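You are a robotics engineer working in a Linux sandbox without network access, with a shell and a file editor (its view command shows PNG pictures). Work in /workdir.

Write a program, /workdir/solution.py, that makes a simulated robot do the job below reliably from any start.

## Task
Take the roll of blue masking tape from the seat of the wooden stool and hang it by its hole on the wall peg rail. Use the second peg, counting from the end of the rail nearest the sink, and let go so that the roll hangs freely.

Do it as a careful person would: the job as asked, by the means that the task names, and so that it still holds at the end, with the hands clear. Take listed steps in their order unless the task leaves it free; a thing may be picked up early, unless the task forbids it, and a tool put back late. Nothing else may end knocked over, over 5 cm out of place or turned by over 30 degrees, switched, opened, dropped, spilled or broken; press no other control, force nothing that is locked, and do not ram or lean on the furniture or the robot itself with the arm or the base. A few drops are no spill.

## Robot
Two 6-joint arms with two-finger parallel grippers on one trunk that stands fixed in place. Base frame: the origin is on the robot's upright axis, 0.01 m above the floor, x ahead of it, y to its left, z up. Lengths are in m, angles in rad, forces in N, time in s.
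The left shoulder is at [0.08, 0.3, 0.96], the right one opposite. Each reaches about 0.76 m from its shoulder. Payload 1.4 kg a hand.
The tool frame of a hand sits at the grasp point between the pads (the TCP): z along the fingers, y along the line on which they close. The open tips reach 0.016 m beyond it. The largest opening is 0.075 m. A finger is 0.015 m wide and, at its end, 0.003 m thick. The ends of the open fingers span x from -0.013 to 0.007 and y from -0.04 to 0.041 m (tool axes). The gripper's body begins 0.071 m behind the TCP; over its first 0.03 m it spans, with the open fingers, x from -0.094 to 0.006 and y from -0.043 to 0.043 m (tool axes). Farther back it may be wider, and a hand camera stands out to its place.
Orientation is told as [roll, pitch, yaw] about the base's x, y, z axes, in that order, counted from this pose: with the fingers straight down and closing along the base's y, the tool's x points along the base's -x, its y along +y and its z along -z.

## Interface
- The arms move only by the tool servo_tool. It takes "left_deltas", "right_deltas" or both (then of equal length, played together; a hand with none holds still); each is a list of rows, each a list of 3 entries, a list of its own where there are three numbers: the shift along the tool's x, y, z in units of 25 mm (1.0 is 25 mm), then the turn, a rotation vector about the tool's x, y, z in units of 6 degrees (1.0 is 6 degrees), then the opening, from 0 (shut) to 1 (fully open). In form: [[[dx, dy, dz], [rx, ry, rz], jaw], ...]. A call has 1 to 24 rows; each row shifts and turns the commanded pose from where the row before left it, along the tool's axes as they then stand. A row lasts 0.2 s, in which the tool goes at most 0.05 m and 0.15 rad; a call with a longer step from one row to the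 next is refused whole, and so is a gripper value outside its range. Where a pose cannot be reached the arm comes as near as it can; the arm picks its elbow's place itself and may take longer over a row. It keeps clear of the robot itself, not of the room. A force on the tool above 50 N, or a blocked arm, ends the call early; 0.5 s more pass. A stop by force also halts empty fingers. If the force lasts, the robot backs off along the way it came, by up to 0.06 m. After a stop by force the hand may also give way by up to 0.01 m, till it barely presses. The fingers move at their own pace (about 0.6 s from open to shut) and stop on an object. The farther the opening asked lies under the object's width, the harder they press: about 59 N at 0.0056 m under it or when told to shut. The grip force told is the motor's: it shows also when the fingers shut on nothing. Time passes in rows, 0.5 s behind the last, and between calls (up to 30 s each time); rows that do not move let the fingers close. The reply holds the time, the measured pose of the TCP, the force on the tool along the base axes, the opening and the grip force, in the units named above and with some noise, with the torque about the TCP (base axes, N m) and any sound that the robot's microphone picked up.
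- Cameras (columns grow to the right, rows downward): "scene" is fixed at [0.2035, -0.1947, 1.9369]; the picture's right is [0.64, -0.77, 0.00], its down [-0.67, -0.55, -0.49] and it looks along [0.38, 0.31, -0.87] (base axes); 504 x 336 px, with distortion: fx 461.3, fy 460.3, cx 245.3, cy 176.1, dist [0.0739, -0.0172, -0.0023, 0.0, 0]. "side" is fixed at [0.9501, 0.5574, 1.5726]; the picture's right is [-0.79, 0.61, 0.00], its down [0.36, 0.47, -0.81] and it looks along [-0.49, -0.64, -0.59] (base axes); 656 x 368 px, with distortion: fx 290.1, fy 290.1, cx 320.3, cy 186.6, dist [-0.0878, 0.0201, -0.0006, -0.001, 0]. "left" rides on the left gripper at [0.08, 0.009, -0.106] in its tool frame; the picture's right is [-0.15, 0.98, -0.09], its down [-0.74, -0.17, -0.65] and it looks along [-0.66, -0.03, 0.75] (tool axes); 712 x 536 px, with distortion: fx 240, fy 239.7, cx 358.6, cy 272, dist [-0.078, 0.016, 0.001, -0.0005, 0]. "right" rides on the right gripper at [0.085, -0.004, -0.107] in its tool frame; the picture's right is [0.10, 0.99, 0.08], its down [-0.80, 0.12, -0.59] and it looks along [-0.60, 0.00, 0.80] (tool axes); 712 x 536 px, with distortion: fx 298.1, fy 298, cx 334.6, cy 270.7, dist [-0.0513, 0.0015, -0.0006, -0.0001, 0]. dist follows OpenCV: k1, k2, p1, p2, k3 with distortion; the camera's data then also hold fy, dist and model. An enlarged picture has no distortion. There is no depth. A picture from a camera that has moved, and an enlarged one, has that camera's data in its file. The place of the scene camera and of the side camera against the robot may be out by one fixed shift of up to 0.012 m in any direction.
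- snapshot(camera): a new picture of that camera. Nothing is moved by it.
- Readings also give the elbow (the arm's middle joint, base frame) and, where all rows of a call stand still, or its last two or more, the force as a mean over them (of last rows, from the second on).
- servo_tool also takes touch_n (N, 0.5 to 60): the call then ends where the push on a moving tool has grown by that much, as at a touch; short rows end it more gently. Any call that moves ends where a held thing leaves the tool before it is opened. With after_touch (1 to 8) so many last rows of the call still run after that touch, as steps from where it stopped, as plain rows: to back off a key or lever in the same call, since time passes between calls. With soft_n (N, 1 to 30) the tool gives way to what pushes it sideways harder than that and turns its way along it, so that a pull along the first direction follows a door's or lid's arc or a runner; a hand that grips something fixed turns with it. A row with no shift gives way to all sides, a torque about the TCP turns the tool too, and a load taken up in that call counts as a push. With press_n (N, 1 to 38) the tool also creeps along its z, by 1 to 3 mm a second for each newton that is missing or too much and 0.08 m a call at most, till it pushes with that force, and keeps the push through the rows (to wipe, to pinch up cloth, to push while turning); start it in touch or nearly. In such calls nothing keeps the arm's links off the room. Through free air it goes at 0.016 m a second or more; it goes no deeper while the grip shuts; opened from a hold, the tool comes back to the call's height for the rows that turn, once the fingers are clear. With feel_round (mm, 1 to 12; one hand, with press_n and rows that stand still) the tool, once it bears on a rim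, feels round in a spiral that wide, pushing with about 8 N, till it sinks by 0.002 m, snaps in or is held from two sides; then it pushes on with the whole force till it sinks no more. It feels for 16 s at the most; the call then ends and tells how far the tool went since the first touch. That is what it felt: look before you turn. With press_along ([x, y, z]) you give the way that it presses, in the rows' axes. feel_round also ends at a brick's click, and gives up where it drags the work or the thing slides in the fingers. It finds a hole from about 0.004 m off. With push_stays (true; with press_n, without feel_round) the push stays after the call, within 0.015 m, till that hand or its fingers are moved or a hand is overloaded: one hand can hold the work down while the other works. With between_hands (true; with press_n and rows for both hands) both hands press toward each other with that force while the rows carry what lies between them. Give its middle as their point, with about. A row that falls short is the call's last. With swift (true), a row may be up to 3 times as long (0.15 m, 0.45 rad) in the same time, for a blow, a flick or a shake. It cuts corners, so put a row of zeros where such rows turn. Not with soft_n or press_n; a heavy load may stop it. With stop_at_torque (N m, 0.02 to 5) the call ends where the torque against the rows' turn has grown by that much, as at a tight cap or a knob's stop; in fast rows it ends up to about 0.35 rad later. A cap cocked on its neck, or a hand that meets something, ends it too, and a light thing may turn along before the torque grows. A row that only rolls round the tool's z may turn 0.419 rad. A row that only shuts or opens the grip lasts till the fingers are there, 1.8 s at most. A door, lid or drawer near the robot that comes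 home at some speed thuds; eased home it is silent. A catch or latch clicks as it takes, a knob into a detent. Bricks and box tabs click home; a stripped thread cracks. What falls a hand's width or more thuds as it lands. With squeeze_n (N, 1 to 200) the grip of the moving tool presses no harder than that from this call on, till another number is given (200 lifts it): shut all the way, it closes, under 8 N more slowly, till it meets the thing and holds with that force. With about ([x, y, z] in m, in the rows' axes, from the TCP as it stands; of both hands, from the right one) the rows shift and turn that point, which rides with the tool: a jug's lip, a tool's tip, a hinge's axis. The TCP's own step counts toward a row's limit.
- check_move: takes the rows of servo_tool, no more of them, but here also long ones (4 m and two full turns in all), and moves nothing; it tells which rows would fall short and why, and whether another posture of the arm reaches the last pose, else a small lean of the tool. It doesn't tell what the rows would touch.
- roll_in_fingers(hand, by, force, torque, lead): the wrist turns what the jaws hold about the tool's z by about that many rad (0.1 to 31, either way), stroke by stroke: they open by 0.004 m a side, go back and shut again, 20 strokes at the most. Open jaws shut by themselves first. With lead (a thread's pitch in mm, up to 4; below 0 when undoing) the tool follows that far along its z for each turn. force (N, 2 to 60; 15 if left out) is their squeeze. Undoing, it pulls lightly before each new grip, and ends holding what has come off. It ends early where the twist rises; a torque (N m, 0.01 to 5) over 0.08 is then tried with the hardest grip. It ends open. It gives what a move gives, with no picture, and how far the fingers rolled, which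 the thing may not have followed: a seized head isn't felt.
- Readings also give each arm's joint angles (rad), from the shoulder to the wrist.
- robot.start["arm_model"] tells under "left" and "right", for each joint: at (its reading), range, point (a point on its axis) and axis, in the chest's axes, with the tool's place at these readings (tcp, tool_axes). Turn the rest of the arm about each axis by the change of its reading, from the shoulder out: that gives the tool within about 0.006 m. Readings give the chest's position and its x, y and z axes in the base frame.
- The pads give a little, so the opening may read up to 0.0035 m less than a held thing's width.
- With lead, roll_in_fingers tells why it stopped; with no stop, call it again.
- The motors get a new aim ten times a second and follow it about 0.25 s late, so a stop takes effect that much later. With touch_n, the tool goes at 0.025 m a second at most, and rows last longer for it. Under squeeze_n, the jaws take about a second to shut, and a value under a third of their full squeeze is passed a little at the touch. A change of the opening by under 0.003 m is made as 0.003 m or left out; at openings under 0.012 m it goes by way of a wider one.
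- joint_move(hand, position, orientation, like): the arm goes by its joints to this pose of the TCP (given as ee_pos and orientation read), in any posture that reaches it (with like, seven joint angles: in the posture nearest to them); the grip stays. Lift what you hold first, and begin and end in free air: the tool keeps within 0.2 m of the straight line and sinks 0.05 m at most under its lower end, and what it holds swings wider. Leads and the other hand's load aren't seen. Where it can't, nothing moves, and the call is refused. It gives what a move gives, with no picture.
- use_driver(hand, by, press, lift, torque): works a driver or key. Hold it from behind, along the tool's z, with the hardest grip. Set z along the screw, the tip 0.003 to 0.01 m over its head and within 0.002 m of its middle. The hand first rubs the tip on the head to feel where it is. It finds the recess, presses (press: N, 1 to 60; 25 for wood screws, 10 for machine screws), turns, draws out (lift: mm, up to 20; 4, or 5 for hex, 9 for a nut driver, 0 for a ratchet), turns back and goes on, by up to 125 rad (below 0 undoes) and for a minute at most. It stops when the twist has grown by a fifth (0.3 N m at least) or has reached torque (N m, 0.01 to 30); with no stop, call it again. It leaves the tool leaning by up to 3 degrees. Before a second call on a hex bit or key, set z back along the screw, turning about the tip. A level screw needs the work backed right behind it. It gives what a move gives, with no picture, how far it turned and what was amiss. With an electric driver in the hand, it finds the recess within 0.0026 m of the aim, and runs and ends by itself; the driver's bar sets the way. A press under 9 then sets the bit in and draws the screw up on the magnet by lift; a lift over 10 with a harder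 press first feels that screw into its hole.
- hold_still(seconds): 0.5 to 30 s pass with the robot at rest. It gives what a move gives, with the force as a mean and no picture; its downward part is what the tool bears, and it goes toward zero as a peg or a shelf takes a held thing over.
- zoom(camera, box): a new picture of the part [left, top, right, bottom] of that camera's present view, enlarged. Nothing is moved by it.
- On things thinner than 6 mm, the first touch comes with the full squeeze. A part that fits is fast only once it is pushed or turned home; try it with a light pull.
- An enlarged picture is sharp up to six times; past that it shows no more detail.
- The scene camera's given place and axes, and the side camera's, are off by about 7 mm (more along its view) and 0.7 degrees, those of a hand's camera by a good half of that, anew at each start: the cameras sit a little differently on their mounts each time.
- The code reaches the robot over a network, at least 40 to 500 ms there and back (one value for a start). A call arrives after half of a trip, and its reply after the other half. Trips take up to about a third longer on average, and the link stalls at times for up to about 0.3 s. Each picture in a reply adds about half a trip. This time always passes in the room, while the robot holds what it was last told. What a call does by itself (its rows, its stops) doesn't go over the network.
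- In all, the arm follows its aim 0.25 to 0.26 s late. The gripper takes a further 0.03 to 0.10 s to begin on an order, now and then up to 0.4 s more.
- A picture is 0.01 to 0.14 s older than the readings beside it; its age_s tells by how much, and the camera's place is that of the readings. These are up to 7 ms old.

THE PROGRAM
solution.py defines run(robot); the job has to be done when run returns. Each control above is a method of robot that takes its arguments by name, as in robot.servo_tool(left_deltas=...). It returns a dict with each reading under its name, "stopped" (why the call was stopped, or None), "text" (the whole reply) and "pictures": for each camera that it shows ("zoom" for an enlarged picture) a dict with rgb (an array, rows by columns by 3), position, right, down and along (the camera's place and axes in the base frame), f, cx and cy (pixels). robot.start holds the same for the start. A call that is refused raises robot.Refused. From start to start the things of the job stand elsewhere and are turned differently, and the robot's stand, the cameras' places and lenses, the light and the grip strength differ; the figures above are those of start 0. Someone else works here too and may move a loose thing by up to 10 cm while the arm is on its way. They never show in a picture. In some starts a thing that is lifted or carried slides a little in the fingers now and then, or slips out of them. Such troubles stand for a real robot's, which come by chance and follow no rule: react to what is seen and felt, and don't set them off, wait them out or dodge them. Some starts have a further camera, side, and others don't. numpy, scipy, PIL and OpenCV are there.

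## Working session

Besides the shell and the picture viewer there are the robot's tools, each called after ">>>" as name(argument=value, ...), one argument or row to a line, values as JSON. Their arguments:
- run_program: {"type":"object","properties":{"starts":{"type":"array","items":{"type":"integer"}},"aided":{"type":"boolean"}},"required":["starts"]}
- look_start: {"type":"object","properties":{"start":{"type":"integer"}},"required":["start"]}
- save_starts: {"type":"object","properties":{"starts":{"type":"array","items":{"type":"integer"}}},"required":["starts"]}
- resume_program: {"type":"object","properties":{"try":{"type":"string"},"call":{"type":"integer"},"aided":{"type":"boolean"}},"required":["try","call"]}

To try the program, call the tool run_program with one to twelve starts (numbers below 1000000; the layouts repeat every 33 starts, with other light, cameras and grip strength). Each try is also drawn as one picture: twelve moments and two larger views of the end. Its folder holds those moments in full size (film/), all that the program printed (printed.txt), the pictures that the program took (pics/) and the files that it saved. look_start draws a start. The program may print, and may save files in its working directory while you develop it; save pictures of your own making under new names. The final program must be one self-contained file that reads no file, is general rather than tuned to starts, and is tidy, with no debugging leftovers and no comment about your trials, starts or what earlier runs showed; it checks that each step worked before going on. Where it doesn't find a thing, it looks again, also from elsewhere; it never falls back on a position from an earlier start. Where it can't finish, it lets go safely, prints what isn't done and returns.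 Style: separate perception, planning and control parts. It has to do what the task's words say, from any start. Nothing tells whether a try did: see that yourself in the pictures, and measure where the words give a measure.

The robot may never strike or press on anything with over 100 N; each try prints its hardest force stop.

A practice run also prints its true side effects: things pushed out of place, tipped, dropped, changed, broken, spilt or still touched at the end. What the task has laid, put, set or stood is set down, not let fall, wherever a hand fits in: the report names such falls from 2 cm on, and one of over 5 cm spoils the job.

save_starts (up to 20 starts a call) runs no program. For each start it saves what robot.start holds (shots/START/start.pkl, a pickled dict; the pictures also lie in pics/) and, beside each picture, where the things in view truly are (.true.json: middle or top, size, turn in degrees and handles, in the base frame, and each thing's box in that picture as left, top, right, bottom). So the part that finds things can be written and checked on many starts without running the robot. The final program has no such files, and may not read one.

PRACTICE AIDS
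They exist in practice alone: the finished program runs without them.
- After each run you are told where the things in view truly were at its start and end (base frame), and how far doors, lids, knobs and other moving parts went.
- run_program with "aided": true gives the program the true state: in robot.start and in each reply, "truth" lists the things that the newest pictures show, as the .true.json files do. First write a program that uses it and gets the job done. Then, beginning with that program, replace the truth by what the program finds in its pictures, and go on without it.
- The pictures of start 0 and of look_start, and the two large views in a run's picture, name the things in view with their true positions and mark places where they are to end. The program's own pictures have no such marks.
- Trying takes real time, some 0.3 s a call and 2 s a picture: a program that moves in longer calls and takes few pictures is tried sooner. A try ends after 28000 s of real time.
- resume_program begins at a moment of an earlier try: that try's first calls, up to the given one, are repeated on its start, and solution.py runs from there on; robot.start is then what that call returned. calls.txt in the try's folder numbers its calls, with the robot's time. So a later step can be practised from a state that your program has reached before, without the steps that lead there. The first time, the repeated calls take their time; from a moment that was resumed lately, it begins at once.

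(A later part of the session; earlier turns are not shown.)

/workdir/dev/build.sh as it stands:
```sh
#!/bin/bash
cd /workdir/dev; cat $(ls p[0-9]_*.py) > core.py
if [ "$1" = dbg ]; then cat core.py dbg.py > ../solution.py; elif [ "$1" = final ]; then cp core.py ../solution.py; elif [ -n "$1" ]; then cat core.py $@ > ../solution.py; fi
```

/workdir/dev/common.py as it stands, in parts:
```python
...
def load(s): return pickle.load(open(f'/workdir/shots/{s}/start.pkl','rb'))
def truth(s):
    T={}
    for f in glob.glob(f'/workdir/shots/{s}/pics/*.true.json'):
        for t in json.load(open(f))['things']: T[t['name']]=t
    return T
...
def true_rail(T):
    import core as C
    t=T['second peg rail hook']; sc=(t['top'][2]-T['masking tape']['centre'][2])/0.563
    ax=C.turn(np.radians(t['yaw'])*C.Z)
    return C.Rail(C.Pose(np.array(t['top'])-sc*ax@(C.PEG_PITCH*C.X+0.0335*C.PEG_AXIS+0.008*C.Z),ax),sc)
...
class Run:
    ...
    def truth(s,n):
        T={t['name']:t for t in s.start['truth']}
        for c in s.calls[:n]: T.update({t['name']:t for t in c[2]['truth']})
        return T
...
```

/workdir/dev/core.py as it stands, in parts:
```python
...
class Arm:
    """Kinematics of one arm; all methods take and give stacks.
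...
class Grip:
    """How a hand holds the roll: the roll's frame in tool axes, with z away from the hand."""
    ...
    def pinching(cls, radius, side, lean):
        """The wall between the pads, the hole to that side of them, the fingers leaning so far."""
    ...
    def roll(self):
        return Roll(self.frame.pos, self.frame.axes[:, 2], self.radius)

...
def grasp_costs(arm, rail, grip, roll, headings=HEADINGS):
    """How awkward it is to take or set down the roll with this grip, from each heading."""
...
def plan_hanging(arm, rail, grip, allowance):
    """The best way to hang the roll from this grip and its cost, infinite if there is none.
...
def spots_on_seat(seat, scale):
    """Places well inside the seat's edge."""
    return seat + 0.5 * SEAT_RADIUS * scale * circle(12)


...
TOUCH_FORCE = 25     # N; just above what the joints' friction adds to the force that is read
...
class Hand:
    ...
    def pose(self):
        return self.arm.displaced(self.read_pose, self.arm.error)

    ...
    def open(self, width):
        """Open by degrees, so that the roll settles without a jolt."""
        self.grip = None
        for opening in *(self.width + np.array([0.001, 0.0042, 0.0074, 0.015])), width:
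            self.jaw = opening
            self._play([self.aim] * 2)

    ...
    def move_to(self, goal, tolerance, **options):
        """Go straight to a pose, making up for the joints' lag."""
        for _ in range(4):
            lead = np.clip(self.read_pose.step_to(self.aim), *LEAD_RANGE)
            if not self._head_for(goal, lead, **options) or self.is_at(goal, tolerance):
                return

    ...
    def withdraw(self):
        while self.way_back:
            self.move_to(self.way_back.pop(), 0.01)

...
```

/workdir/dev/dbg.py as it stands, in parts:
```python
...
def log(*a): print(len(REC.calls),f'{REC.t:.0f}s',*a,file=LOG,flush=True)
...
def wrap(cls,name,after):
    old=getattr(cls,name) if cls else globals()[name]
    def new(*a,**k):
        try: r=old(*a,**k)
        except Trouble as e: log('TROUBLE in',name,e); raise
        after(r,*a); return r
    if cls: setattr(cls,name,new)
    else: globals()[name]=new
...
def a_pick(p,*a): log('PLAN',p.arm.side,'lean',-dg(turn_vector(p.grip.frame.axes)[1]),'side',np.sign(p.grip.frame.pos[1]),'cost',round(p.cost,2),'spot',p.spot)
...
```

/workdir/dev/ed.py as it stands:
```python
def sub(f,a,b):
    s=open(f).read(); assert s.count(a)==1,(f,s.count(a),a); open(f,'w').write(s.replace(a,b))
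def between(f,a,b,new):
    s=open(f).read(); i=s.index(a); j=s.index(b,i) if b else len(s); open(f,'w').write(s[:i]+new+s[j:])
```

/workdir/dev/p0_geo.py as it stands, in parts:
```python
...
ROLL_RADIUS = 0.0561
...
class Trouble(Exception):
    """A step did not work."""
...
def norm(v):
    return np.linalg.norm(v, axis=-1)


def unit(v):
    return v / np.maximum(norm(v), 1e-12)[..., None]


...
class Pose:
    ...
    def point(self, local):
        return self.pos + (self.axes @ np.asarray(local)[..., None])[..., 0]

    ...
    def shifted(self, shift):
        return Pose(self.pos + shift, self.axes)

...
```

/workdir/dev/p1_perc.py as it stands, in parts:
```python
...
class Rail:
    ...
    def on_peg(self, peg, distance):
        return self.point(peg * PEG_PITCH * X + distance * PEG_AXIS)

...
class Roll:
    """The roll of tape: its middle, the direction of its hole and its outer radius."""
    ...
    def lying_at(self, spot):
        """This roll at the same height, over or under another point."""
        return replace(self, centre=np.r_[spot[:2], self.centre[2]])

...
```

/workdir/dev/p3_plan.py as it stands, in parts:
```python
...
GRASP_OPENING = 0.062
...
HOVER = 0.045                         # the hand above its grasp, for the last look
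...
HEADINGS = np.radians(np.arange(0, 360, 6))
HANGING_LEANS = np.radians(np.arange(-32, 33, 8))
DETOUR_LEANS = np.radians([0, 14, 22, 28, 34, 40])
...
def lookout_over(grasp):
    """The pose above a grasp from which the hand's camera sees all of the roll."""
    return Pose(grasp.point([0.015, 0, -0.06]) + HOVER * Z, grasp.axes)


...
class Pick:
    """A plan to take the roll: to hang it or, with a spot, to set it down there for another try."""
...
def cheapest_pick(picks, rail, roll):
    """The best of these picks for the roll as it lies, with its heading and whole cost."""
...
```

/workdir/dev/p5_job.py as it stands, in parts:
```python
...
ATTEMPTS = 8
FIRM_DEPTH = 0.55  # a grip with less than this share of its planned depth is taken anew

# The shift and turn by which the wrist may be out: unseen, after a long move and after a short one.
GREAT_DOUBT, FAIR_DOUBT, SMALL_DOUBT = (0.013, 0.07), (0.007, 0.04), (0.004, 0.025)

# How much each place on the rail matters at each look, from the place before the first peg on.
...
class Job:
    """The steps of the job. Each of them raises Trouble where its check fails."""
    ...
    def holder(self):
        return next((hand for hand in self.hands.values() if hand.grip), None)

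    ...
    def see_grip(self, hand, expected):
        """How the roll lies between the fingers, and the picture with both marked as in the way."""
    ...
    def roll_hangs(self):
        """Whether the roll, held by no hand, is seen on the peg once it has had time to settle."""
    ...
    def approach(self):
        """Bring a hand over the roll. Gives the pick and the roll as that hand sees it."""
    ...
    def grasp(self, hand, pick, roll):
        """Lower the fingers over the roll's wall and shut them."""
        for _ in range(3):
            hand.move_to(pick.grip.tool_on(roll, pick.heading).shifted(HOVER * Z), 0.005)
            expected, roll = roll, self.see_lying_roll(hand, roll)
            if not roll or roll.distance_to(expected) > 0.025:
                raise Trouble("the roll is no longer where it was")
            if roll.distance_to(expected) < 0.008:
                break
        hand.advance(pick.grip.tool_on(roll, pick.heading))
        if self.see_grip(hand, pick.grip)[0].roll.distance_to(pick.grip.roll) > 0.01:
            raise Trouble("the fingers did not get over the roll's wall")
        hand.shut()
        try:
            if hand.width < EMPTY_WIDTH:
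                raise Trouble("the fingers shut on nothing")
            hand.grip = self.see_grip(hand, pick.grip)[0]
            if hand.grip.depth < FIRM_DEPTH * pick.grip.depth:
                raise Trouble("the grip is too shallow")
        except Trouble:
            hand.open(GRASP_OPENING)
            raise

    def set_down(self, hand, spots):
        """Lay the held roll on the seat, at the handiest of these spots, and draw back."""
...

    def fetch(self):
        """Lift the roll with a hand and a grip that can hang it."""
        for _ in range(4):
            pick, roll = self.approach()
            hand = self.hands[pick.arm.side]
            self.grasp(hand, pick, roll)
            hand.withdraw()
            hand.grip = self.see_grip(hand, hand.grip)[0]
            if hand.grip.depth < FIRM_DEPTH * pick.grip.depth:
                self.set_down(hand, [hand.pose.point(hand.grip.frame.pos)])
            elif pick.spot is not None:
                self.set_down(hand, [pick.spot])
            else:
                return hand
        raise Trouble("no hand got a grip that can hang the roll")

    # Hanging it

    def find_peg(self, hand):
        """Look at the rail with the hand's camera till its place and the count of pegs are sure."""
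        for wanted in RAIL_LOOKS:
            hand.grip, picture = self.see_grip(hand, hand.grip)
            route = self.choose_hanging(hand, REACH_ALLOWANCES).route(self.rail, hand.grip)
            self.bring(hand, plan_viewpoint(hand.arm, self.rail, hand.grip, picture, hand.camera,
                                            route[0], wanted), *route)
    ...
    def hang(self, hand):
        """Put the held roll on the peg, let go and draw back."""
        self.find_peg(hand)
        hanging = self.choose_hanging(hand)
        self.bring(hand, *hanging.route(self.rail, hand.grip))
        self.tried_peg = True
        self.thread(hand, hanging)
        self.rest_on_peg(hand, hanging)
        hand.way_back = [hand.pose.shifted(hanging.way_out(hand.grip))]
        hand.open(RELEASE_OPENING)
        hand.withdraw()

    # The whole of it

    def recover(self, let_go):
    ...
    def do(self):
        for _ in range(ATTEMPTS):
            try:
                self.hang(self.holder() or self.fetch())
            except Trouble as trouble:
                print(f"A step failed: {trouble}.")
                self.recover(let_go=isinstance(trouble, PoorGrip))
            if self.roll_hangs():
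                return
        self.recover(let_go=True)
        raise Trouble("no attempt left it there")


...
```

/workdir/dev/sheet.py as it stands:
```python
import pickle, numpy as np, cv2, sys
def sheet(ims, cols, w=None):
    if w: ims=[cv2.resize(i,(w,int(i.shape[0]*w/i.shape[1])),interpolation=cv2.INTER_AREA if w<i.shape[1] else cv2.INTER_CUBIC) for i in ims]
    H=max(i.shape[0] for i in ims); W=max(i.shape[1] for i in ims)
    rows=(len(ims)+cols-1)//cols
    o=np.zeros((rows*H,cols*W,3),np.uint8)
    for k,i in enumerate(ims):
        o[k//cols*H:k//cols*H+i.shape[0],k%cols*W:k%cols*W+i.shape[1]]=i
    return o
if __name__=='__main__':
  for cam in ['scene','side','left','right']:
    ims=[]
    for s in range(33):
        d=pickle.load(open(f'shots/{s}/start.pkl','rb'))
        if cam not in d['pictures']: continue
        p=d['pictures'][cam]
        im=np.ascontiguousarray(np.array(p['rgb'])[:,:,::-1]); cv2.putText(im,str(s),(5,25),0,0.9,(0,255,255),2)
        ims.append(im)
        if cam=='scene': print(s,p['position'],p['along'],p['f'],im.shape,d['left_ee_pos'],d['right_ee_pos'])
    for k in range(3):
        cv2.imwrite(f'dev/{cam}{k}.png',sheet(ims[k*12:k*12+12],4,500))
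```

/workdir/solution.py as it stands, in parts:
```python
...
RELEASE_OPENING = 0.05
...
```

```bash
cd /workdir/dev && python3 - <<'E'
import glob,re,collections
D=collections.defaultdict(list)
for f in sorted(glob.glob('../runs/0[123]*_start*/log.txt')):
    lean=None; st=0
    for l in open(f):
        if 'PLAN' in l: lean=round(float(l.split()[5])); st=0
        m=re.search(r'grip change .* depth (-?\d+).* w ([\d.]+)',l)
        if m and lean is not None:
            if float(m[2])>0.05: st=1; d0=int(m[1])
            elif st==1: D[lean].append((d0,int(m[1]))); st=2
for k in sorted(D):
    v=sorted(D[k],key=lambda x:x[1]); print(k,len(v),v[:10])
E
cat > x_l25.py <<'E'
from common import *; from core import *
for s in 25,17,28,22:
    d=load(s); T=truth(s); tr=true_rail(T); R=ROLL_RADIUS*tr.scale; roll=Roll(np.array(T['masking tape']['centre']),-Z,R)
    seat=tr.point([0.057,-0.233,0]); seat[2]=roll.centre[2]-roll.half_width
    for side in 'left','right':
        arm=Arm(d,side); away=unit(tr.on_peg(1,0.05)-arm.points[1])
        for sd in 1,-1:
            o=''
            for lean in range(-40,33,8):
                g=Grip.pinching(R,sd,np.radians(lean)); m=-1
                for sh in range(0,45,4):
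                    if np.isinf(plan_hanging(arm,tr,g,-sh/1e3)[1]): break
                    m=sh
                gc=min(grasp_costs(arm,tr,g,roll.lying_at(p)).min() for p in spots_on_seat(seat,tr.scale))
                if m>=0: o+=f' {lean}:{m}mm/{gc:.1f}'
            if o: print(s,side,sd,o)
E
OMP_NUM_THREADS=1 python3 x_l25.py
```

```text
-32 34 [(21, 21), (22, 22), (22, 22), (23, 23), (23, 23), (23, 23), (24, 23), (23, 23), (22, 23), (24, 24)]
-24 28 [(20, 21), (20, 21), (21, 21), (21, 21), (23, 23), (22, 23), (23, 23), (23, 23), (23, 23), (23, 23)]
-16 19 [(21, 21), (22, 23), (23, 23), (22, 23), (22, 23), (24, 24), (24, 24), (25, 24), (25, 24), (24, 24)]
-8 7 [(23, 22), (23, 22), (24, 23), (23, 23), (23, 23), (24, 24), (24, 25)]
0 6 [(20, 20), (22, 21), (21, 22), (24, 23), (25, 25), (26, 26)]
8 31 [(18, 18), (18, 18), (19, 19), (20, 19), (20, 20), (20, 20), (20, 20), (20, 20), (20, 20), (21, 20)]
14 7 [(21, 20), (21, 20), (23, 21), (21, 21), (22, 22), (22, 22), (23, 23)]
16 12 [(17, 17), (18, 18), (18, 19), (21, 19), (22, 20), (24, 20), (24, 20), (23, 21), (24, 22), (24, 22)]
22 1 [(21, 19)]
24 4 [(19, 16), (19, 17), (19, 18), (21, 18)]
29 1 [(16, 14)]
32 11 [(10, 5), (10, 6), (11, 6), (13, 7), (11, 7), (10, 7), (10, 8), (10, 8), (9, 9), (10, 9)]
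40 2 [(7, 0), (9, 10)]
25 left 1  -40:16mm/0.0 -32:16mm/0.0 -24:16mm/0.0 -16:12mm/0.0 -8:8mm/0.0 0:8mm/0.0 8:8mm/0.0 16:8mm/0.0 24:4mm/0.0 32:8mm/0.0
25 left -1  -40:16mm/0.0 -32:16mm/0.0 -24:16mm/0.0 -16:12mm/0.0 -8:8mm/0.0 0:8mm/0.0 8:8mm/0.0 16:4mm/0.0
25 right 1  -40:12mm/0.0 -32:8mm/0.0 -24:0mm/0.7 -16:8mm/inf -8:16mm/inf 0:20mm/inf 8:24mm/inf 16:28mm/2.0 24:28mm/1.7 32:36mm/0.8
25 right -1  -40:20mm/0.0 -32:16mm/0.0 -24:8mm/0.7 8:4mm/inf 16:12mm/2.2 24:8mm/1.3 32:8mm/0.8
17 left 1  -40:24mm/0.0 -32:24mm/0.0 -24:24mm/0.0 -16:24mm/0.0 -8:20mm/0.0 0:20mm/0.0 8:20mm/0.0 16:20mm/0.0 24:16mm/0.0 32:20mm/0.0
17 left -1  -40:24mm/0.0 -32:24mm/0.0 -24:24mm/0.0 -16:24mm/0.0 -8:20mm/0.0 0:20mm/0.0 8:20mm/0.0 16:12mm/0.0 24:8mm/0.0 32:4mm/0.0
17 right 1  8:0mm/inf 16:4mm/inf 24:4mm/inf 32:12mm/2.5
17 right -1  -40:0mm/0.0
28 left 1  -40:28mm/0.0 -32:32mm/0.0 -24:28mm/0.0 -16:28mm/0.0 -8:24mm/0.0 0:24mm/0.0 8:24mm/0.0 16:24mm/0.0 24:20mm/0.0 32:24mm/0.0
28 left -1  -40:28mm/0.0 -32:32mm/0.0 -24:28mm/0.0 -16:28mm/0.0 -8:24mm/0.0 0:24mm/0.0 8:24mm/0.0 16:20mm/0.0 24:16mm/0.0 32:12mm/0.0
28 right 1  -40:24mm/0.0 -32:20mm/0.0 -24:12mm/0.0 -16:16mm/1.1 -8:24mm/inf 0:24mm/inf 8:32mm/1.9 16:36mm/0.9 24:40mm/0.4 32:44mm/0.3
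28 right -1  -40:28mm/0.0 -32:20mm/0.0 -24:12mm/0.0 -16:4mm/1.1 0:4mm/inf 8:16mm/1.8 16:24mm/1.0 24:20mm/0.4 32:32mm/0.2
22 right 1  -40:20mm/0.0 -32:20mm/0.0 -24:20mm/0.0 -16:20mm/0.0 -8:16mm/0.0 0:16mm/0.2 8:16mm/0.1 16:16mm/0.0 24:12mm/0.0 32:16mm/0.0
22 right -1  -40:20mm/0.0 -32:20mm/0.0 -24:20mm/0.0 -16:16mm/0.0 -8:12mm/0.0 0:8mm/0.3 8:4mm/0.1 16:0mm/0.0
```

```bash
cd /workdir/dev && python3 - <<'E'
from ed import *
P='p3_plan.py'; J='p5_job.py'
sub(P,"np.arange(-32, 33, 8)","np.arange(-32, 25, 8)")
between(J,"FIRM_DEPTH = ","\n\n# The shift and turn by which the wrist","FIRM_DEPTH = 0.012  # the roll is carried only with the fingertips at least this deep")
sub(J,'''            if hand.grip.depth < FIRM_DEPTH * pick.grip.depth:
                raise Trouble("the grip is too shallow")
''','')
between(J,'    def fetch(self):','    # Hanging it','''    def slide(self, hand, spot):
        """Draw the pinched roll a little along the seat, toward the spot, and let go."""
        way = (spot - hand.pose.point(hand.grip.frame.pos)) * [1, 1, 0]
        goal = hand.pose.shifted(min(norm(way), 0.045) * unit(way))
        hand.way_back = [lookout_over(goal), goal.shifted(HOVER * Z)]
        hand.move_to(goal, 0.006, touch_n=TOUCH_FORCE)
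        hand.open(GRASP_OPENING)
        hand.withdraw()

    def fetch(self):
        """Lift the roll with a hand and a grip that can hang it."""
        for _ in range(4):
            pick, roll = self.approach()
            hand = self.hands[pick.arm.side]
            self.grasp(hand, pick, roll)
            if hand.grip.depth < FIRM_DEPTH:
                self.slide(hand, roll.centre if pick.spot is None else pick.spot)
                continue
            hand.withdraw()
            hand.grip = self.see_grip(hand, hand.grip)[0]
            if hand.grip.depth < FIRM_DEPTH:
                self.set_down(hand, [hand.pose.point(hand.grip.frame.pos)])
            elif pick.spot is not None:
                self.set_down(hand, [pick.spot])
            else:
                return hand
        raise Trouble("no hand got a grip that can hang the roll")

''')
E
cat > inj4.py <<'E'
# the first grasp is a forced far-reach detour
_pp=plan_pick; _g=Job.grasp; DONE=[]
def g2(job,*a): _g(job,*a); DONE.append(1)
Job.grasp=g2
def plan_pick(picks,arms,rail,roll,seat):
    if DONE: return _pp(picks,arms,rail,roll,seat)
    lean=np.radians(40 if int(rail.scale*1e5)%2 else 34); spot=min(spots_on_seat(seat,rail.scale),key=lambda s:cheapest_pick(picks,rail,roll.lying_at(s)).cost)
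    p=cheapest_pick([Pick(a,Grip.pinching(roll.radius,s,lean),0,spot) for a in arms for s in(1,-1)],rail,roll); a_pick(p); return p
wrap(Job,'slide',lambda r,job,h,s: log('SLID'))
E
./build.sh dbg.py inj4.py
```

```text
(no output)
```

>>> run_program(
  starts=[357,390,302,313,380,322],
  aided=true,
)

```text
start 357: the program ran to its end; ended at 128 s after 73 calls; force stops 0; side effects: none; picture: runs/032_start357/film.png
truly, at the start (base frame, m): masking tape middle [0.553, -0.043, 0.797], turned -104.0 degrees; second peg rail hook top [0.662, -0.179, 1.391], turned -133.0 degrees; bar stool middle [0.554, 0.022, 0.391], turned 137.0 degrees
truly, at the end (base frame, m): masking tape middle [0.673, -0.188, 1.347], turned -142.0 degrees; second peg rail hook top [0.662, -0.179, 1.391], turned -133.0 degrees; bar stool middle [0.554, 0.022, 0.391], turned 137.0 degrees
The roll hangs on the second peg.

start 390: the program ran to its end; ended at 173 s after 82 calls; force stops 0; side effects: none; picture: runs/032_start390/film.png
truly, at the start (base frame, m): masking tape middle [0.553, -0.043, 0.797], turned -104.0 degrees; second peg rail hook top [0.662, -0.179, 1.391], turned -133.0 degrees; bar stool middle [0.554, 0.022, 0.391], turned 137.0 degrees
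truly, at the end (base frame, m): masking tape middle [0.654, -0.172, 1.35], turned -117.0 degrees; second peg rail hook top [0.662, -0.179, 1.391], turned -133.0 degrees; bar stool middle [0.554, 0.022, 0.391], turned 137.0 degrees
A step failed: the roll is no longer where it was.
The roll hangs on the second peg.

start 302: the program ran to its end; ended at 163 s after 85 calls; force stops 0; side effects: none; picture: runs/032_start302/film.png
truly, at the start (base frame, m): masking tape middle [0.57, 0.093, 0.698], turned -108.0 degrees; second peg rail hook top [0.684, -0.061, 1.224], turned -135.0 degrees
truly, at the end (base frame, m): masking tape middle [0.698, -0.074, 1.184], turned -135.0 degrees; second peg rail hook top [0.684, -0.061, 1.224], turned -135.0 degrees
A step failed: the roll is no longer where it was.
The roll hangs on the second peg.

start 313: the program ran to its end; ended at 122 s after 72 calls; force stops 0; side effects: none; picture: runs/032_start313/film.png
truly, at the start (base frame, m): masking tape middle [0.586, -0.091, 0.803], turned -22.0 degrees; second peg rail hook top [0.661, -0.341, 1.403], turned -136.0 degrees; bar stool middle [0.551, -0.133, 0.394], turned 134.0 degrees
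truly, at the end (base frame, m): masking tape middle [0.652, -0.332, 1.362], turned -115.0 degrees; second peg rail hook top [0.661, -0.341, 1.403], turned -136.0 degrees
The roll hangs on the second peg.

start 380: the program ran to its end; ended at 121 s after 74 calls; force stops 0; side effects: none; picture: runs/032_start380/film.png
truly, at the start (base frame, m): masking tape middle [0.596, 0.238, 0.772], turned -78.0 degrees; second peg rail hook top [0.668, -0.003, 1.356], turned -131.0 degrees; bar stool middle [0.577, 0.159, 0.374], turned 141.0 degrees
truly, at the end (base frame, m): masking tape middle [0.678, -0.011, 1.312], turned -51.0 degrees; second peg rail hook top [0.668, -0.003, 1.356], turned -131.0 degrees
The roll hangs on the second peg.

start 322: the program ran to its end; ended at 114 s after 69 calls; force stops 0; side effects: none; picture: runs/032_start322/film.png
truly, at the start (base frame, m): masking tape middle [0.576, 0.126, 0.784], turned -19.0 degrees; second peg rail hook top [0.651, -0.049, 1.365], turned -134.0 degrees; bar stool middle [0.556, 0.139, 0.388], turned 134.0 degrees
truly, at the end (base frame, m): masking tape middle [0.657, -0.054, 1.321], turned -130.0 degrees; second peg rail hook top [0.651, -0.049, 1.365], turned -134.0 degrees
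The roll hangs on the second peg.
```

```bash
cd /workdir/dev && ./build.sh final; cat > v_slide.py <<'E'
from common import *; import sys,os
for d in sorted(glob.glob(f'/workdir/runs/{sys.argv[1]}_start*')):
    r=Run(os.path.basename(d)); print(d)
    for l in open(d+'/log.txt'):
        if any(k in l for k in('PLAN','SLID','TROUBLE','STOP')) or 'grip change' in l and ' w 0.06' not in l:
            print('  ',l.strip()[:100],np.round(r.truth(int(l.split()[0])+2*('SLID' in l))['masking tape']['centre'],3))
E
python3 v_slide.py 032
```

```text
/workdir/runs/032_start302
   3 0s PLAN left lean 34.0 side -1.0 cost 0.08 spot [0.558 0.184 0.703] [0.57  0.093 0.698]
   7 16s TROUBLE in fetch the roll is no longer where it was [0.572 0.174 0.698]
   11 16s PLAN left lean 34.0 side -1.0 cost 0.51 spot [0.558 0.184 0.703] [0.572 0.174 0.698]
   13 24s PLAN left lean 34.0 side 1.0 cost 0.05 spot [0.558 0.184 0.703] [0.572 0.174 0.698]
   26 54s   grip change [ 2 -3  2] [1.1 0.1] depth 12 match 0.78 w 0.0216 [0.576 0.178 0.701]
   36 70s SLID [0.554 0.19  0.698]
   38 70s PLAN left lean 8.0 side 1.0 cost 0.41 spot None [0.554 0.19  0.698]
   48 86s   grip change [-3 -3  0] [ 1.  -0.6] depth 21 match 0.87 w 0.0187 [0.551 0.194 0.698]
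   54 97s   grip change [1 1 0] [3.4 1.4] depth 20 match 0.85 w 0.0179 [0.549 0.096 1.138]
   57 105s   grip change [1 0 0] [4.5 0.8] depth 20 match 0.83 w 0.017 [ 0.627 -0.001  1.205]
/workdir/runs/032_start313
   3 0s PLAN right lean 34.0 side 1.0 cost 0.51 spot [ 0.482 -0.183  0.794] [ 0.586 -0.091  0.803]
   12 18s   grip change [ 2 -4  5] [ 0.4 -1. ] depth 10 match 0.81 w 0.0236 [ 0.586 -0.088  0.805]
   22 33s SLID [ 0.55  -0.114  0.803]
   24 33s PLAN right lean -16.0 side 1.0 cost 0.82 spot None [ 0.55  -0.114  0.803]
   35 49s   grip change [-1 -1 -1] [1.  1.5] depth 23 match 0.78 w 0.0172 [ 0.556 -0.113  0.805]
/workdir/runs/032_start322
   3 0s PLAN left lean 34.0 side 1.0 cost 0.07 spot [0.587 0.218 0.784] [0.576 0.126 0.784]
   15 21s   grip change [-1 -5  7] [-0.4 -5.8] depth 11 match 0.78 w 0.0239 [0.575 0.128 0.786]
   25 35s SLID [0.579 0.179 0.784]
   27 35s PLAN left lean -24.0 side 1.0 cost 3.04 spot None [0.579 0.179 0.784]
   37 51s   grip change [-6 -1 -1] [1.  1.4] depth 23 match 0.85 w 0.0191 [0.587 0.177 0.786]
/workdir/runs/032_start357
   3 0s PLAN right lean 40.0 side -1.0 cost 0.38 spot [ 0.491 -0.016  0.792] [ 0.553 -0.043  0.797]
   15 20s   grip change [7 4 8] [4.5 1.2] depth 4 match 0.7 w 0.0241 [ 0.561 -0.045  0.8  ]
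   25 34s SLID [ 0.517 -0.037  0.797]
   28 34s PLAN right lean 24.0 side 1.0 cost 2.1 spot None [ 0.517 -0.037  0.797]
   41 62s   grip change [-5 -7  3] [-1.9 -1.6] depth 19 match 0.83 w 0.0284 [ 0.518 -0.042  0.797]
   44 65s   grip change [0 1 2] [0.6 1.2] depth 16 match 0.84 w 0.0284 [ 0.511 -0.05   0.831]
/workdir/runs/032_start380
   3 0s PLAN left lean 40.0 side 1.0 cost 0.0 spot [0.483 0.2   0.773] [0.596 0.238 0.772]
   14 20s   grip change [ 4 -6  5] [ 2.2 -7.6] depth 12 match 0.85 w 0.0239 [0.6   0.244 0.775]
   17 24s   grip change [1 0 2] [0.9 0.6] depth 10 match 0.84 w 0.0235 [0.582 0.251 0.807]
   29 37s PLAN left lean -32.0 side -1.0 cost 1.16 spot None [0.58  0.251 0.772]
   40 53s   grip change [-2  1 -1] [ 0.7 -0.1] depth 24 match 0.87 w 0.0193 [0.581 0.252 0.772]
   46 62s   grip change [-1 -1  5] [-0.9 -0.3] depth 18 match 0.85 w 0.0191 [0.422 0.077 1.291]
   49 69s   grip change [-1 -1  2] [-1.7 -0.5] depth 16 match 0.82 w 0.0189 [0.609 0.055 1.33 ]
/workdir/runs/032_start390
   3 0s PLAN right lean 34.0 side 1.0 cost 0.4 spot [ 0.491 -0.029  0.794] [ 0.553 -0.043  0.797]
   7 13s TROUBLE in fetch the roll is no longer where it was [0.583 0.048 0.797]
   9 13s PLAN left lean 34.0 side 1.0 cost 1.44 spot [ 0.491 -0.029  0.794] [0.583 0.048 0.797]
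   22 44s   grip change [ 4 -4  7] [ 0.5 -3.9] depth 10 match 0.8 w 0.0227 [0.589 0.051 0.802]
   32 62s SLID [0.549 0.027 0.797]
   34 62s PLAN right lean -32.0 side -1.0 cost 2.96 spot None [0.549 0.027 0.797]
   46 89s   grip change [-6  1 -2] [-0.1 -1.2] depth 24 match 0.87 w 0.0194 [0.55  0.032 0.798]
```

```bash
cd /workdir/dev && python3 - <<'E'
from ed import *
J='p5_job.py'
sub(J,'''        hand.open(RELEASE_OPENING)
        hand.withdraw()
''','''        hand.open(RELEASE_OPENING)
        hand.withdraw()
        if not self.roll_hangs():
            raise Trouble("the roll is not seen on the peg after letting go")
''')
sub(J,'''                self.hang(self.holder() or self.fetch())
''','''                self.hang(self.holder() or self.fetch())
                return
''')
E
./build.sh final; awk 'length>100{print FILENAME":"FNR": "length}' ../solution.py; python3 -c "import core"; md5sum ../solution.py; sed -n '/# Taking the roll/,$p' ../solution.py
```

```text
e6330a5193e7fd6ce1ef08921a6e6665  ../solution.py
    # Taking the roll

    def approach(self):
        """Bring a hand over the roll. Gives the pick and the roll as that hand sees it."""
        roll = None
        for _ in range(5):
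            expected = roll or self.search_roll()
            pick = plan_pick(self.picks, self.arms, self.rail, expected, self.seat)
            hand, grasp = self.hands[pick.arm.side], pick.grip.tool_on(expected, pick.heading)
            hand.jaw = GRASP_OPENING
            self.bring(hand, lookout_over(grasp), grasp)
            roll = self.see_lying_roll(hand, expected)
            if roll and roll.distance_to(expected) < 0.035:
                costs = grasp_costs(pick.arm, self.rail, pick.grip, roll, np.array([pick.heading]))
                if np.isfinite(costs[0]):
                    return pick, roll
        raise Trouble("no hand got a good look at the roll")

    def grasp(self, hand, pick, roll):
        """Lower the fingers over the roll's wall and shut them."""
        for _ in range(3):
            hand.move_to(pick.grip.tool_on(roll, pick.heading).shifted(HOVER * Z), 0.005)
            expected, roll = roll, self.see_lying_roll(hand, roll)
            if not roll or roll.distance_to(expected) > 0.025:
                raise Trouble("the roll is no longer where it was")
            if roll.distance_to(expected) < 0.008:
                break
        hand.advance(pick.grip.tool_on(roll, pick.heading))
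        if self.see_grip(hand, pick.grip)[0].roll.distance_to(pick.grip.roll) > 0.01:
            raise Trouble("the fingers did not get over the roll's wall")
        hand.shut()
        try:
            if hand.width < EMPTY_WIDTH:
                raise Trouble("the fingers shut on nothing")
            hand.grip = self.see_grip(hand, pick.grip)[0]
        except Trouble:
            hand.open(GRASP_OPENING)
            raise

    def set_down(self, hand, spots):
        """Lay the held roll on the seat, at the handiest of these spots, and draw back."""
        hand.arm.error = np.zeros(6)
        flat = Roll((self.seat_height + hand.grip.roll.half_width) * Z, -Z, self.radius)
        place = plan_placing(hand.arm, self.rail, hand.grip, hand.pose,
                             [flat.lying_at(spot) for spot in spots])
        self.bring(hand, place.shifted(HOVER * Z), place)
        hand.lower(place)
        if not hand.is_at(place, 0.02):
            raise Trouble("the roll did not come down on the seat")
        hand.way_back.insert(0, lookout_over(place))
        hand.open(GRASP_OPENING)
        hand.withdraw()

    def slide(self, hand, spot):
        """Draw the pinched roll a little along the seat, toward the spot, and let go."""
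        way = (spot - hand.pose.point(hand.grip.frame.pos)) * [1, 1, 0]
        goal = hand.pose.shifted(min(norm(way), 0.045) * unit(way))
        hand.way_back = [lookout_over(goal), goal.shifted(HOVER * Z)]
        hand.move_to(goal, 0.006, touch_n=TOUCH_FORCE)
        hand.open(GRASP_OPENING)
        hand.withdraw()

    def fetch(self):
        """Lift the roll with a hand and a grip that can hang it."""
        for _ in range(4):
            pick, roll = self.approach()
            hand = self.hands[pick.arm.side]
            self.grasp(hand, pick, roll)
            if hand.grip.depth < FIRM_DEPTH:
                self.slide(hand, roll.centre if pick.spot is None else pick.spot)
                continue
            hand.withdraw()
            hand.grip = self.see_grip(hand, hand.grip)[0]
            if hand.grip.depth < FIRM_DEPTH:
                self.set_down(hand, [hand.pose.point(hand.grip.frame.pos)])
            elif pick.spot is not None:
                self.set_down(hand, [pick.spot])
            else:
                return hand
        raise Trouble("no hand got a grip that can hang the roll")

    # Hanging it

    def find_peg(self, hand):
        """Look at the rail with the hand's camera till its place and the count of pegs are sure."""
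        for wanted in RAIL_LOOKS:
            hand.grip, picture = self.see_grip(hand, hand.grip)
            route = self.choose_hanging(hand, REACH_ALLOWANCES).route(self.rail, hand.grip)
            self.bring(hand, plan_viewpoint(hand.arm, self.rail, hand.grip, picture, hand.camera,
                                            route[0], wanted), *route)
            picture = self.see_rail(hand, GREAT_DOUBT)
            if picture:
                self.rail_pictures.append(picture)
                rail, margin = count_pegs(self.rail, self.rail_pictures)
                if margin > 0.05 and norm(rail.pose.pos - self.rail.pose.pos) > 0.01:
                    self.rail, self.picks = rail, rate_grips(self.arms, rail, self.radius)
                    raise Trouble("the pegs had been miscounted")
                if margin > 0.2:
                    return
        raise Trouble("the hand's camera does not show where the rail begins")

    def choose_hanging(self, hand, allowances=(0.0,)):
        for allowance in allowances:
            hanging, cost = plan_hanging(hand.arm, self.rail, hand.grip, allowance)
            if np.isfinite(cost):
                return hanging
        self.picks = rate_grips(self.arms, self.rail, self.radius)  # with the reach as measured
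        raise PoorGrip("the peg is out of reach with this grip")

    def sighted_route(self, hand, hanging, doubt):
        """The route onto the peg, after a new look at the grip and the rail."""
        if not self.see_rail(hand, doubt):
            raise Trouble("the hand's camera lost sight of the rail")
        return hanging.route(self.rail, hand.grip)

    def thread(self, hand, hanging):
        """Bring the roll's hole before the knob, round it and past it."""
        for stage, doubt in enumerate((FAIR_DOUBT, SMALL_DOUBT, SMALL_DOUBT)):
            goal = self.sighted_route(hand, hanging, doubt)[stage]
            hand.advance(goal)
            if not hand.is_at(goal, 0.01):
                raise Trouble("the roll did not go over the knob")

    def rest_on_peg(self, hand, hanging):
        """Lower the roll, a little farther each time, till the peg's shaft is seen to bear it."""
        goal = self.sighted_route(hand, hanging, SMALL_DOUBT)[-1]
        for farther in 0.0, 0.004, 0.008:
            hand.lower(goal.shifted(farther * self.rail.pose.axes @ (Y - Z)))
            goal = self.sighted_route(hand, hanging, SMALL_DOUBT)[-1]
            if self.rail.bears(hand.grip.roll.carried_by(hand.pose)):
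                return
        raise Trouble("the roll is not seen to rest on the peg behind its knob")

    def hang(self, hand):
        """Put the held roll on the peg, let go and draw back."""
        self.find_peg(hand)
        hanging = self.choose_hanging(hand)
        self.bring(hand, *hanging.route(self.rail, hand.grip))
        self.tried_peg = True
        self.thread(hand, hanging)
        self.rest_on_peg(hand, hanging)
        hand.way_back = [hand.pose.shifted(hanging.way_out(hand.grip))]
        hand.open(RELEASE_OPENING)
        hand.withdraw()
        if not self.roll_hangs():
            raise Trouble("the roll is not seen on the peg after letting go")

    # The whole of it

    def recover(self, let_go):
        """Get the hands out of tight places and, if asked, the roll back on the seat."""
        for _ in range(3):
            try:
                for hand in self.hands.values():
                    hand.withdraw()
                    if hand.grip and let_go:
                        self.set_down(hand, spots_on_seat(self.seat, self.rail.scale))
                return
            except Trouble as trouble:
                print(f"While drawing back, {trouble}.")

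    def do(self):
        for _ in range(ATTEMPTS):
            try:
                self.hang(self.holder() or self.fetch())
                return
            except Trouble as trouble:
                print(f"A step failed: {trouble}.")
                self.recover(let_go=isinstance(trouble, PoorGrip))
            if self.roll_hangs():
                return
        self.recover(let_go=True)
        raise Trouble("no attempt left it there")


def run(robot):
    try:
        Job(robot).do()
        print("The roll hangs on the second peg.")
    except Trouble as trouble:
        print(f"Not done: the roll does not hang on the second peg, as {trouble}.")
```

>>> run_program(
  starts=[2000,2001,2002,2003,2004,2005,2006,2007,2008,2009,2010],
)

```text
start 2000: the program ran to its end; ended at 96 s after 49 calls; force stops 0; side effects: none; picture: runs/033_start2000/film.png
truly, at the start (base frame, m): masking tape middle [0.478, 0.025, 0.705], turned -169.0 degrees; second peg rail hook top [0.606, -0.104, 1.227], turned -137.0 degrees
truly, at the end (base frame, m): masking tape middle [0.614, -0.114, 1.187], turned -145.0 degrees; second peg rail hook top [0.606, -0.104, 1.227], turned -137.0 degrees
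The roll hangs on the second peg.

start 2001: the program ran to its end; ended at 106 s after 54 calls; force stops 0; side effects: none; picture: runs/033_start2001/film.png
truly, at the start (base frame, m): masking tape middle [0.588, 0.194, 0.78], turned -76.0 degrees; second peg rail hook top [0.633, -0.065, 1.363], turned -131.0 degrees; bar stool middle [0.524, 0.134, 0.383], turned 139.0 degrees
truly, at the end (base frame, m): masking tape middle [0.635, -0.068, 1.32], turned -123.0 degrees; second peg rail hook top [0.633, -0.065, 1.363], turned -131.0 degrees
A step failed: the roll is no longer where it was.
The roll hangs on the second peg.

start 2002: the program ran to its end; ended at 90 s after 50 calls; force stops 0; side effects: none; picture: runs/033_start2002/film.png
truly, at the start (base frame, m): masking tape middle [0.545, -0.237, 0.815], turned -56.0 degrees; second peg rail hook top [0.661, -0.528, 1.419], turned -141.0 degrees; bar stool middle [0.579, -0.31, 0.402], turned 130.0 degrees
truly, at the end (base frame, m): masking tape middle [0.659, -0.526, 1.376], turned -124.0 degrees; second peg rail hook top [0.661, -0.528, 1.419], turned -141.0 degrees
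The roll hangs on the second peg.

start 2003: the program ran to its end; ended at 108 s after 51 calls; force stops 0; side effects: none; picture: runs/033_start2003/film.png
truly, at the start (base frame, m): masking tape middle [0.64, -0.146, 0.811], turned -115.0 degrees; second peg rail hook top [0.642, -0.359, 1.413], turned -132.0 degrees; bar stool middle [0.538, -0.143, 0.4], turned 146.0 degrees; cotton rag middle [0.77, 0.456, 0.982], its own corners [[0.757, 0.643, 0.982], [0.587, 0.451, 0.982], [0.78, 0.278, 0.982], [0.95, 0.469, 0.982]], 100% lying open
truly, at the end (base frame, m): masking tape middle [0.639, -0.357, 1.37], turned -133.0 degrees; second peg rail hook top [0.642, -0.359, 1.413], turned -132.0 degrees; cotton rag middle [0.77, 0.456, 0.982], its own corners [[0.757, 0.643, 0.982], [0.587, 0.451, 0.982], [0.78, 0.278, 0.982], [0.95, 0.469, 0.982]], 100% lying open
The roll hangs on the second peg.

start 2004: the program ran to its end; ended at 87 s after 47 calls; force stops 0; side effects: none; picture: runs/033_start2004/film.png
truly, at the start (base frame, m): masking tape middle [0.581, -0.223, 0.809], turned -17.0 degrees; second peg rail hook top [0.542, -0.529, 1.415], turned -179.0 degrees; bar stool middle [0.604, -0.317, 0.395], turned 91.0 degrees
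truly, at the end (base frame, m): masking tape middle [0.54, -0.515, 1.372], turned 0.0 degrees; second peg rail hook top [0.542, -0.529, 1.415], turned -179.0 degrees
The roll hangs on the second peg.

start 2005: the program ran to its end; ended at 93 s after 47 calls; force stops 0; side effects: none; picture: runs/033_start2005/film.png
truly, at the start (base frame, m): masking tape middle [0.576, 0.126, 0.784], turned -19.0 degrees; second peg rail hook top [0.651, -0.049, 1.365], turned -134.0 degrees; bar stool middle [0.558, 0.139, 0.388], turned 134.0 degrees
truly, at the end (base frame, m): masking tape middle [0.663, -0.06, 1.321], turned 39.0 degrees; second peg rail hook top [0.651, -0.049, 1.365], turned -134.0 degrees
The roll hangs on the second peg.

start 2006: the program ran to its end; ended at 98 s after 47 calls; force stops 0; side effects: none; picture: runs/033_start2006/film.png
truly, at the start (base frame, m): masking tape middle [0.503, 0.037, 0.778], turned -64.0 degrees; second peg rail hook top [0.654, -0.164, 1.36], turned -140.0 degrees
truly, at the end (base frame, m): masking tape middle [0.667, -0.181, 1.316], turned -140.0 degrees; second peg rail hook top [0.654, -0.164, 1.36], turned -140.0 degrees
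The roll hangs on the second peg.

start 2007: the program ran to its end; ended at 94 s after 49 calls; force stops 0; side effects: none; picture: runs/033_start2007/film.png
truly, at the start (base frame, m): masking tape middle [0.553, -0.043, 0.797], turned -104.0 degrees; second peg rail hook top [0.662, -0.179, 1.391], turned -133.0 degrees; bar stool middle [0.554, 0.022, 0.391], turned 137.0 degrees
truly, at the end (base frame, m): masking tape middle [0.672, -0.191, 1.346], turned -134.0 degrees; second peg rail hook top [0.662, -0.179, 1.391], turned -133.0 degrees; bar stool middle [0.554, 0.022, 0.391], turned 137.0 degrees
The roll hangs on the second peg.

start 2008: the program ran to its end; ended at 111 s after 50 calls; force stops 0; side effects: none; picture: runs/033_start2008/film.png
truly, at the start (base frame, m): masking tape middle [0.475, 0.12, 0.795], turned -147.0 degrees; second peg rail hook top [0.617, -0.041, 1.391], turned -132.0 degrees; bar stool middle [0.523, 0.146, 0.388], turned 135.0 degrees
truly, at the end (base frame, m): masking tape middle [0.61, -0.035, 1.349], turned -120.0 degrees; second peg rail hook top [0.617, -0.041, 1.391], turned -132.0 degrees
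The roll hangs on the second peg.

start 2009: the program ran to its end; ended at 103 s after 45 calls; force stops 0; side effects: none; picture: runs/033_start2009/film.png
truly, at the start (base frame, m): masking tape middle [0.57, 0.142, 0.721], turned 12.0 degrees; second peg rail hook top [0.603, -0.039, 1.253], turned -134.0 degrees; bar stool middle [0.498, 0.15, 0.358], turned 138.0 degrees
truly, at the end (base frame, m): masking tape middle [0.616, -0.052, 1.213], turned 40.0 degrees; second peg rail hook top [0.603, -0.039, 1.253], turned -134.0 degrees
The roll hangs on the second peg.

start 2010: the program ran to its end; ended at 95 s after 50 calls; force stops 0; side effects: none; picture: runs/033_start2010/film.png
truly, at the start (base frame, m): masking tape middle [0.538, 0.108, 0.686], turned 107.0 degrees; second peg rail hook top [0.641, -0.145, 1.205], turned -138.0 degrees
truly, at the end (base frame, m): masking tape middle [0.642, -0.145, 1.167], turned 53.0 degrees; second peg rail hook top [0.641, -0.145, 1.205], turned -138.0 degrees
A step failed: the roll is no longer where it was.
The roll hangs on the second peg.
```

>>> run_program(
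  starts=[2011,2012,2013,2014,2015,2016,2017,2018,2019,2020,2021],
)

```text
start 2011: the program ran to its end; ended at 93 s after 53 calls; force stops 0; side effects: none; picture: runs/034_start2011/film.png
truly, at the start (base frame, m): masking tape middle [0.2, -0.688, 0.81], turned 36.0 degrees; second peg rail hook top [0.004, -0.708, 1.413], turned 131.0 degrees
truly, at the end (base frame, m): masking tape middle [0.011, -0.702, 1.371], turned -12.0 degrees; second peg rail hook top [0.004, -0.708, 1.413], turned 131.0 degrees
A step failed: the roll is no longer where it was.
The roll hangs on the second peg.

start 2012: the program ran to its end; ended at 109 s after 50 calls; force stops 0; side effects: none; picture: runs/034_start2012/film.png
truly, at the start (base frame, m): masking tape middle [0.473, 0.231, 0.793], turned -127.0 degrees; second peg rail hook top [0.584, -0.049, 1.388], turned -141.0 degrees; bar stool middle [0.504, 0.168, 0.387], turned 133.0 degrees
truly, at the end (base frame, m): masking tape middle [0.586, -0.05, 1.345], turned -139.0 degrees; second peg rail hook top [0.584, -0.049, 1.388], turned -141.0 degrees
The roll hangs on the second peg.

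start 2013: the program ran to its end; ended at 97 s after 51 calls; force stops 0; side effects: none; picture: runs/034_start2013/film.png
truly, at the start (base frame, m): masking tape middle [0.564, 0.21, 0.709], turned 33.0 degrees; second peg rail hook top [0.638, -0.069, 1.246], turned -134.0 degrees; bar stool middle [0.549, 0.125, 0.342], turned 139.0 degrees
truly, at the end (base frame, m): masking tape middle [0.629, -0.06, 1.209], turned 50.0 degrees; second peg rail hook top [0.638, -0.069, 1.246], turned -134.0 degrees
A step failed: the roll is no longer where it was.
The roll hangs on the second peg.

start 2014: the program ran to its end; ended at 93 s after 46 calls; force stops 0; side effects: none; picture: runs/034_start2014/film.png
truly, at the start (base frame, m): masking tape middle [0.546, 0.068, 0.796], turned -17.0 degrees; second peg rail hook top [0.661, -0.192, 1.388], turned -134.0 degrees
truly, at the end (base frame, m): masking tape middle [0.67, -0.199, 1.344], turned -63.0 degrees; second peg rail hook top [0.661, -0.192, 1.388], turned -134.0 degrees
The roll hangs on the second peg.

start 2015: the program ran to its end; ended at 142 s after 94 calls; force stops 0; side effects: none; picture: runs/034_start2015/film.png
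truly, at the start (base frame, m): masking tape middle [0.515, 0.16, 0.764], turned -106.0 degrees; second peg rail hook top [0.604, 0.011, 1.341], turned -130.0 degrees; bar stool middle [0.503, 0.19, 0.37], turned 137.0 degrees
truly, at the end (base frame, m): masking tape middle [0.599, 0.015, 1.3], turned -46.0 degrees; second peg rail hook top [0.604, 0.011, 1.341], turned -130.0 degrees
A step failed: the roll is no longer where it was.
A step failed: the roll slipped out of the fingers.
The roll hangs on the second peg.

start 2016: the program ran to its end; ended at 103 s after 48 calls; force stops 0; side effects: none; picture: runs/034_start2016/film.png
truly, at the start (base frame, m): masking tape middle [0.422, 0.176, 0.762], turned 132.0 degrees; second peg rail hook top [0.616, -0.015, 1.337], turned -129.0 degrees; bar stool middle [0.503, 0.162, 0.37], turned 141.0 degrees
truly, at the end (base frame, m): masking tape middle [0.615, -0.016, 1.295], turned 64.0 degrees; second peg rail hook top [0.616, -0.015, 1.337], turned -129.0 degrees
The roll hangs on the second peg.

start 2017: the program ran to its end; ended at 89 s after 47 calls; force stops 0; side effects: none; picture: runs/034_start2017/film.png
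truly, at the start (base frame, m): masking tape middle [0.45, 0.126, 0.736], turned -87.0 degrees; second peg rail hook top [0.578, -0.069, 1.283], turned -136.0 degrees; bar stool middle [0.49, 0.118, 0.363], turned 136.0 degrees
truly, at the end (base frame, m): masking tape middle [0.586, -0.079, 1.242], turned -133.0 degrees; second peg rail hook top [0.578, -0.069, 1.283], turned -136.0 degrees
The roll hangs on the second peg.

start 2018: the program ran to its end; ended at 94 s after 45 calls; force stops 0; side effects: none; picture: runs/034_start2018/film.png
truly, at the start (base frame, m): masking tape middle [0.57, 0.093, 0.698], turned -108.0 degrees; second peg rail hook top [0.684, -0.061, 1.224], turned -135.0 degrees
truly, at the end (base frame, m): masking tape middle [0.681, -0.059, 1.187], turned -140.0 degrees; second peg rail hook top [0.684, -0.061, 1.224], turned -135.0 degrees
The roll hangs on the second peg.

start 2019: the program ran to its end; ended at 125 s after 75 calls; force stops 0; side effects: none; picture: runs/034_start2019/film.png
truly, at the start (base frame, m): masking tape middle [0.591, 0.149, 0.727], turned 87.0 degrees; second peg rail hook top [0.615, -0.062, 1.271], turned -134.0 degrees; bar stool middle [0.515, 0.124, 0.356], turned 138.0 degrees
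truly, at the end (base frame, m): masking tape middle [0.629, -0.076, 1.23], turned 51.0 degrees; second peg rail hook top [0.615, -0.062, 1.271], turned -134.0 degrees
A step failed: the fingers did not get over the roll's wall.
A step failed: the fingers did not get over the roll's wall.
The roll hangs on the second peg.

start 2020: the program ran to its end; ended at 103 s after 59 calls; force stops 0; side effects: none; picture: runs/034_start2020/film.png
truly, at the start (base frame, m): masking tape middle [0.471, 0.508, 0.809], turned 132.0 degrees; second peg rail hook top [0.625, 0.387, 1.41], turned -90.0 degrees; bar stool middle [0.405, 0.471, 0.399], turned 175.0 degrees
truly, at the end (base frame, m): masking tape middle [0.611, 0.387, 1.368], turned 90.0 degrees; second peg rail hook top [0.625, 0.387, 1.41], turned -90.0 degrees
A step failed: the roll is no longer where it was.
The roll hangs on the second peg.

start 2021: the program ran to its end; ended at 114 s after 49 calls; force stops 0; side effects: none; picture: runs/034_start2021/film.png
truly, at the start (base frame, m): masking tape middle [0.588, 0.08, 0.704], turned 9.0 degrees; second peg rail hook top [0.629, -0.007, 1.232], turned -133.0 degrees; bar stool middle [0.549, 0.146, 0.344], turned 137.0 degrees
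truly, at the end (base frame, m): masking tape middle [0.642, -0.02, 1.192], turned 46.0 degrees; second peg rail hook top [0.629, -0.007, 1.232], turned -133.0 degrees
The roll hangs on the second peg.
```

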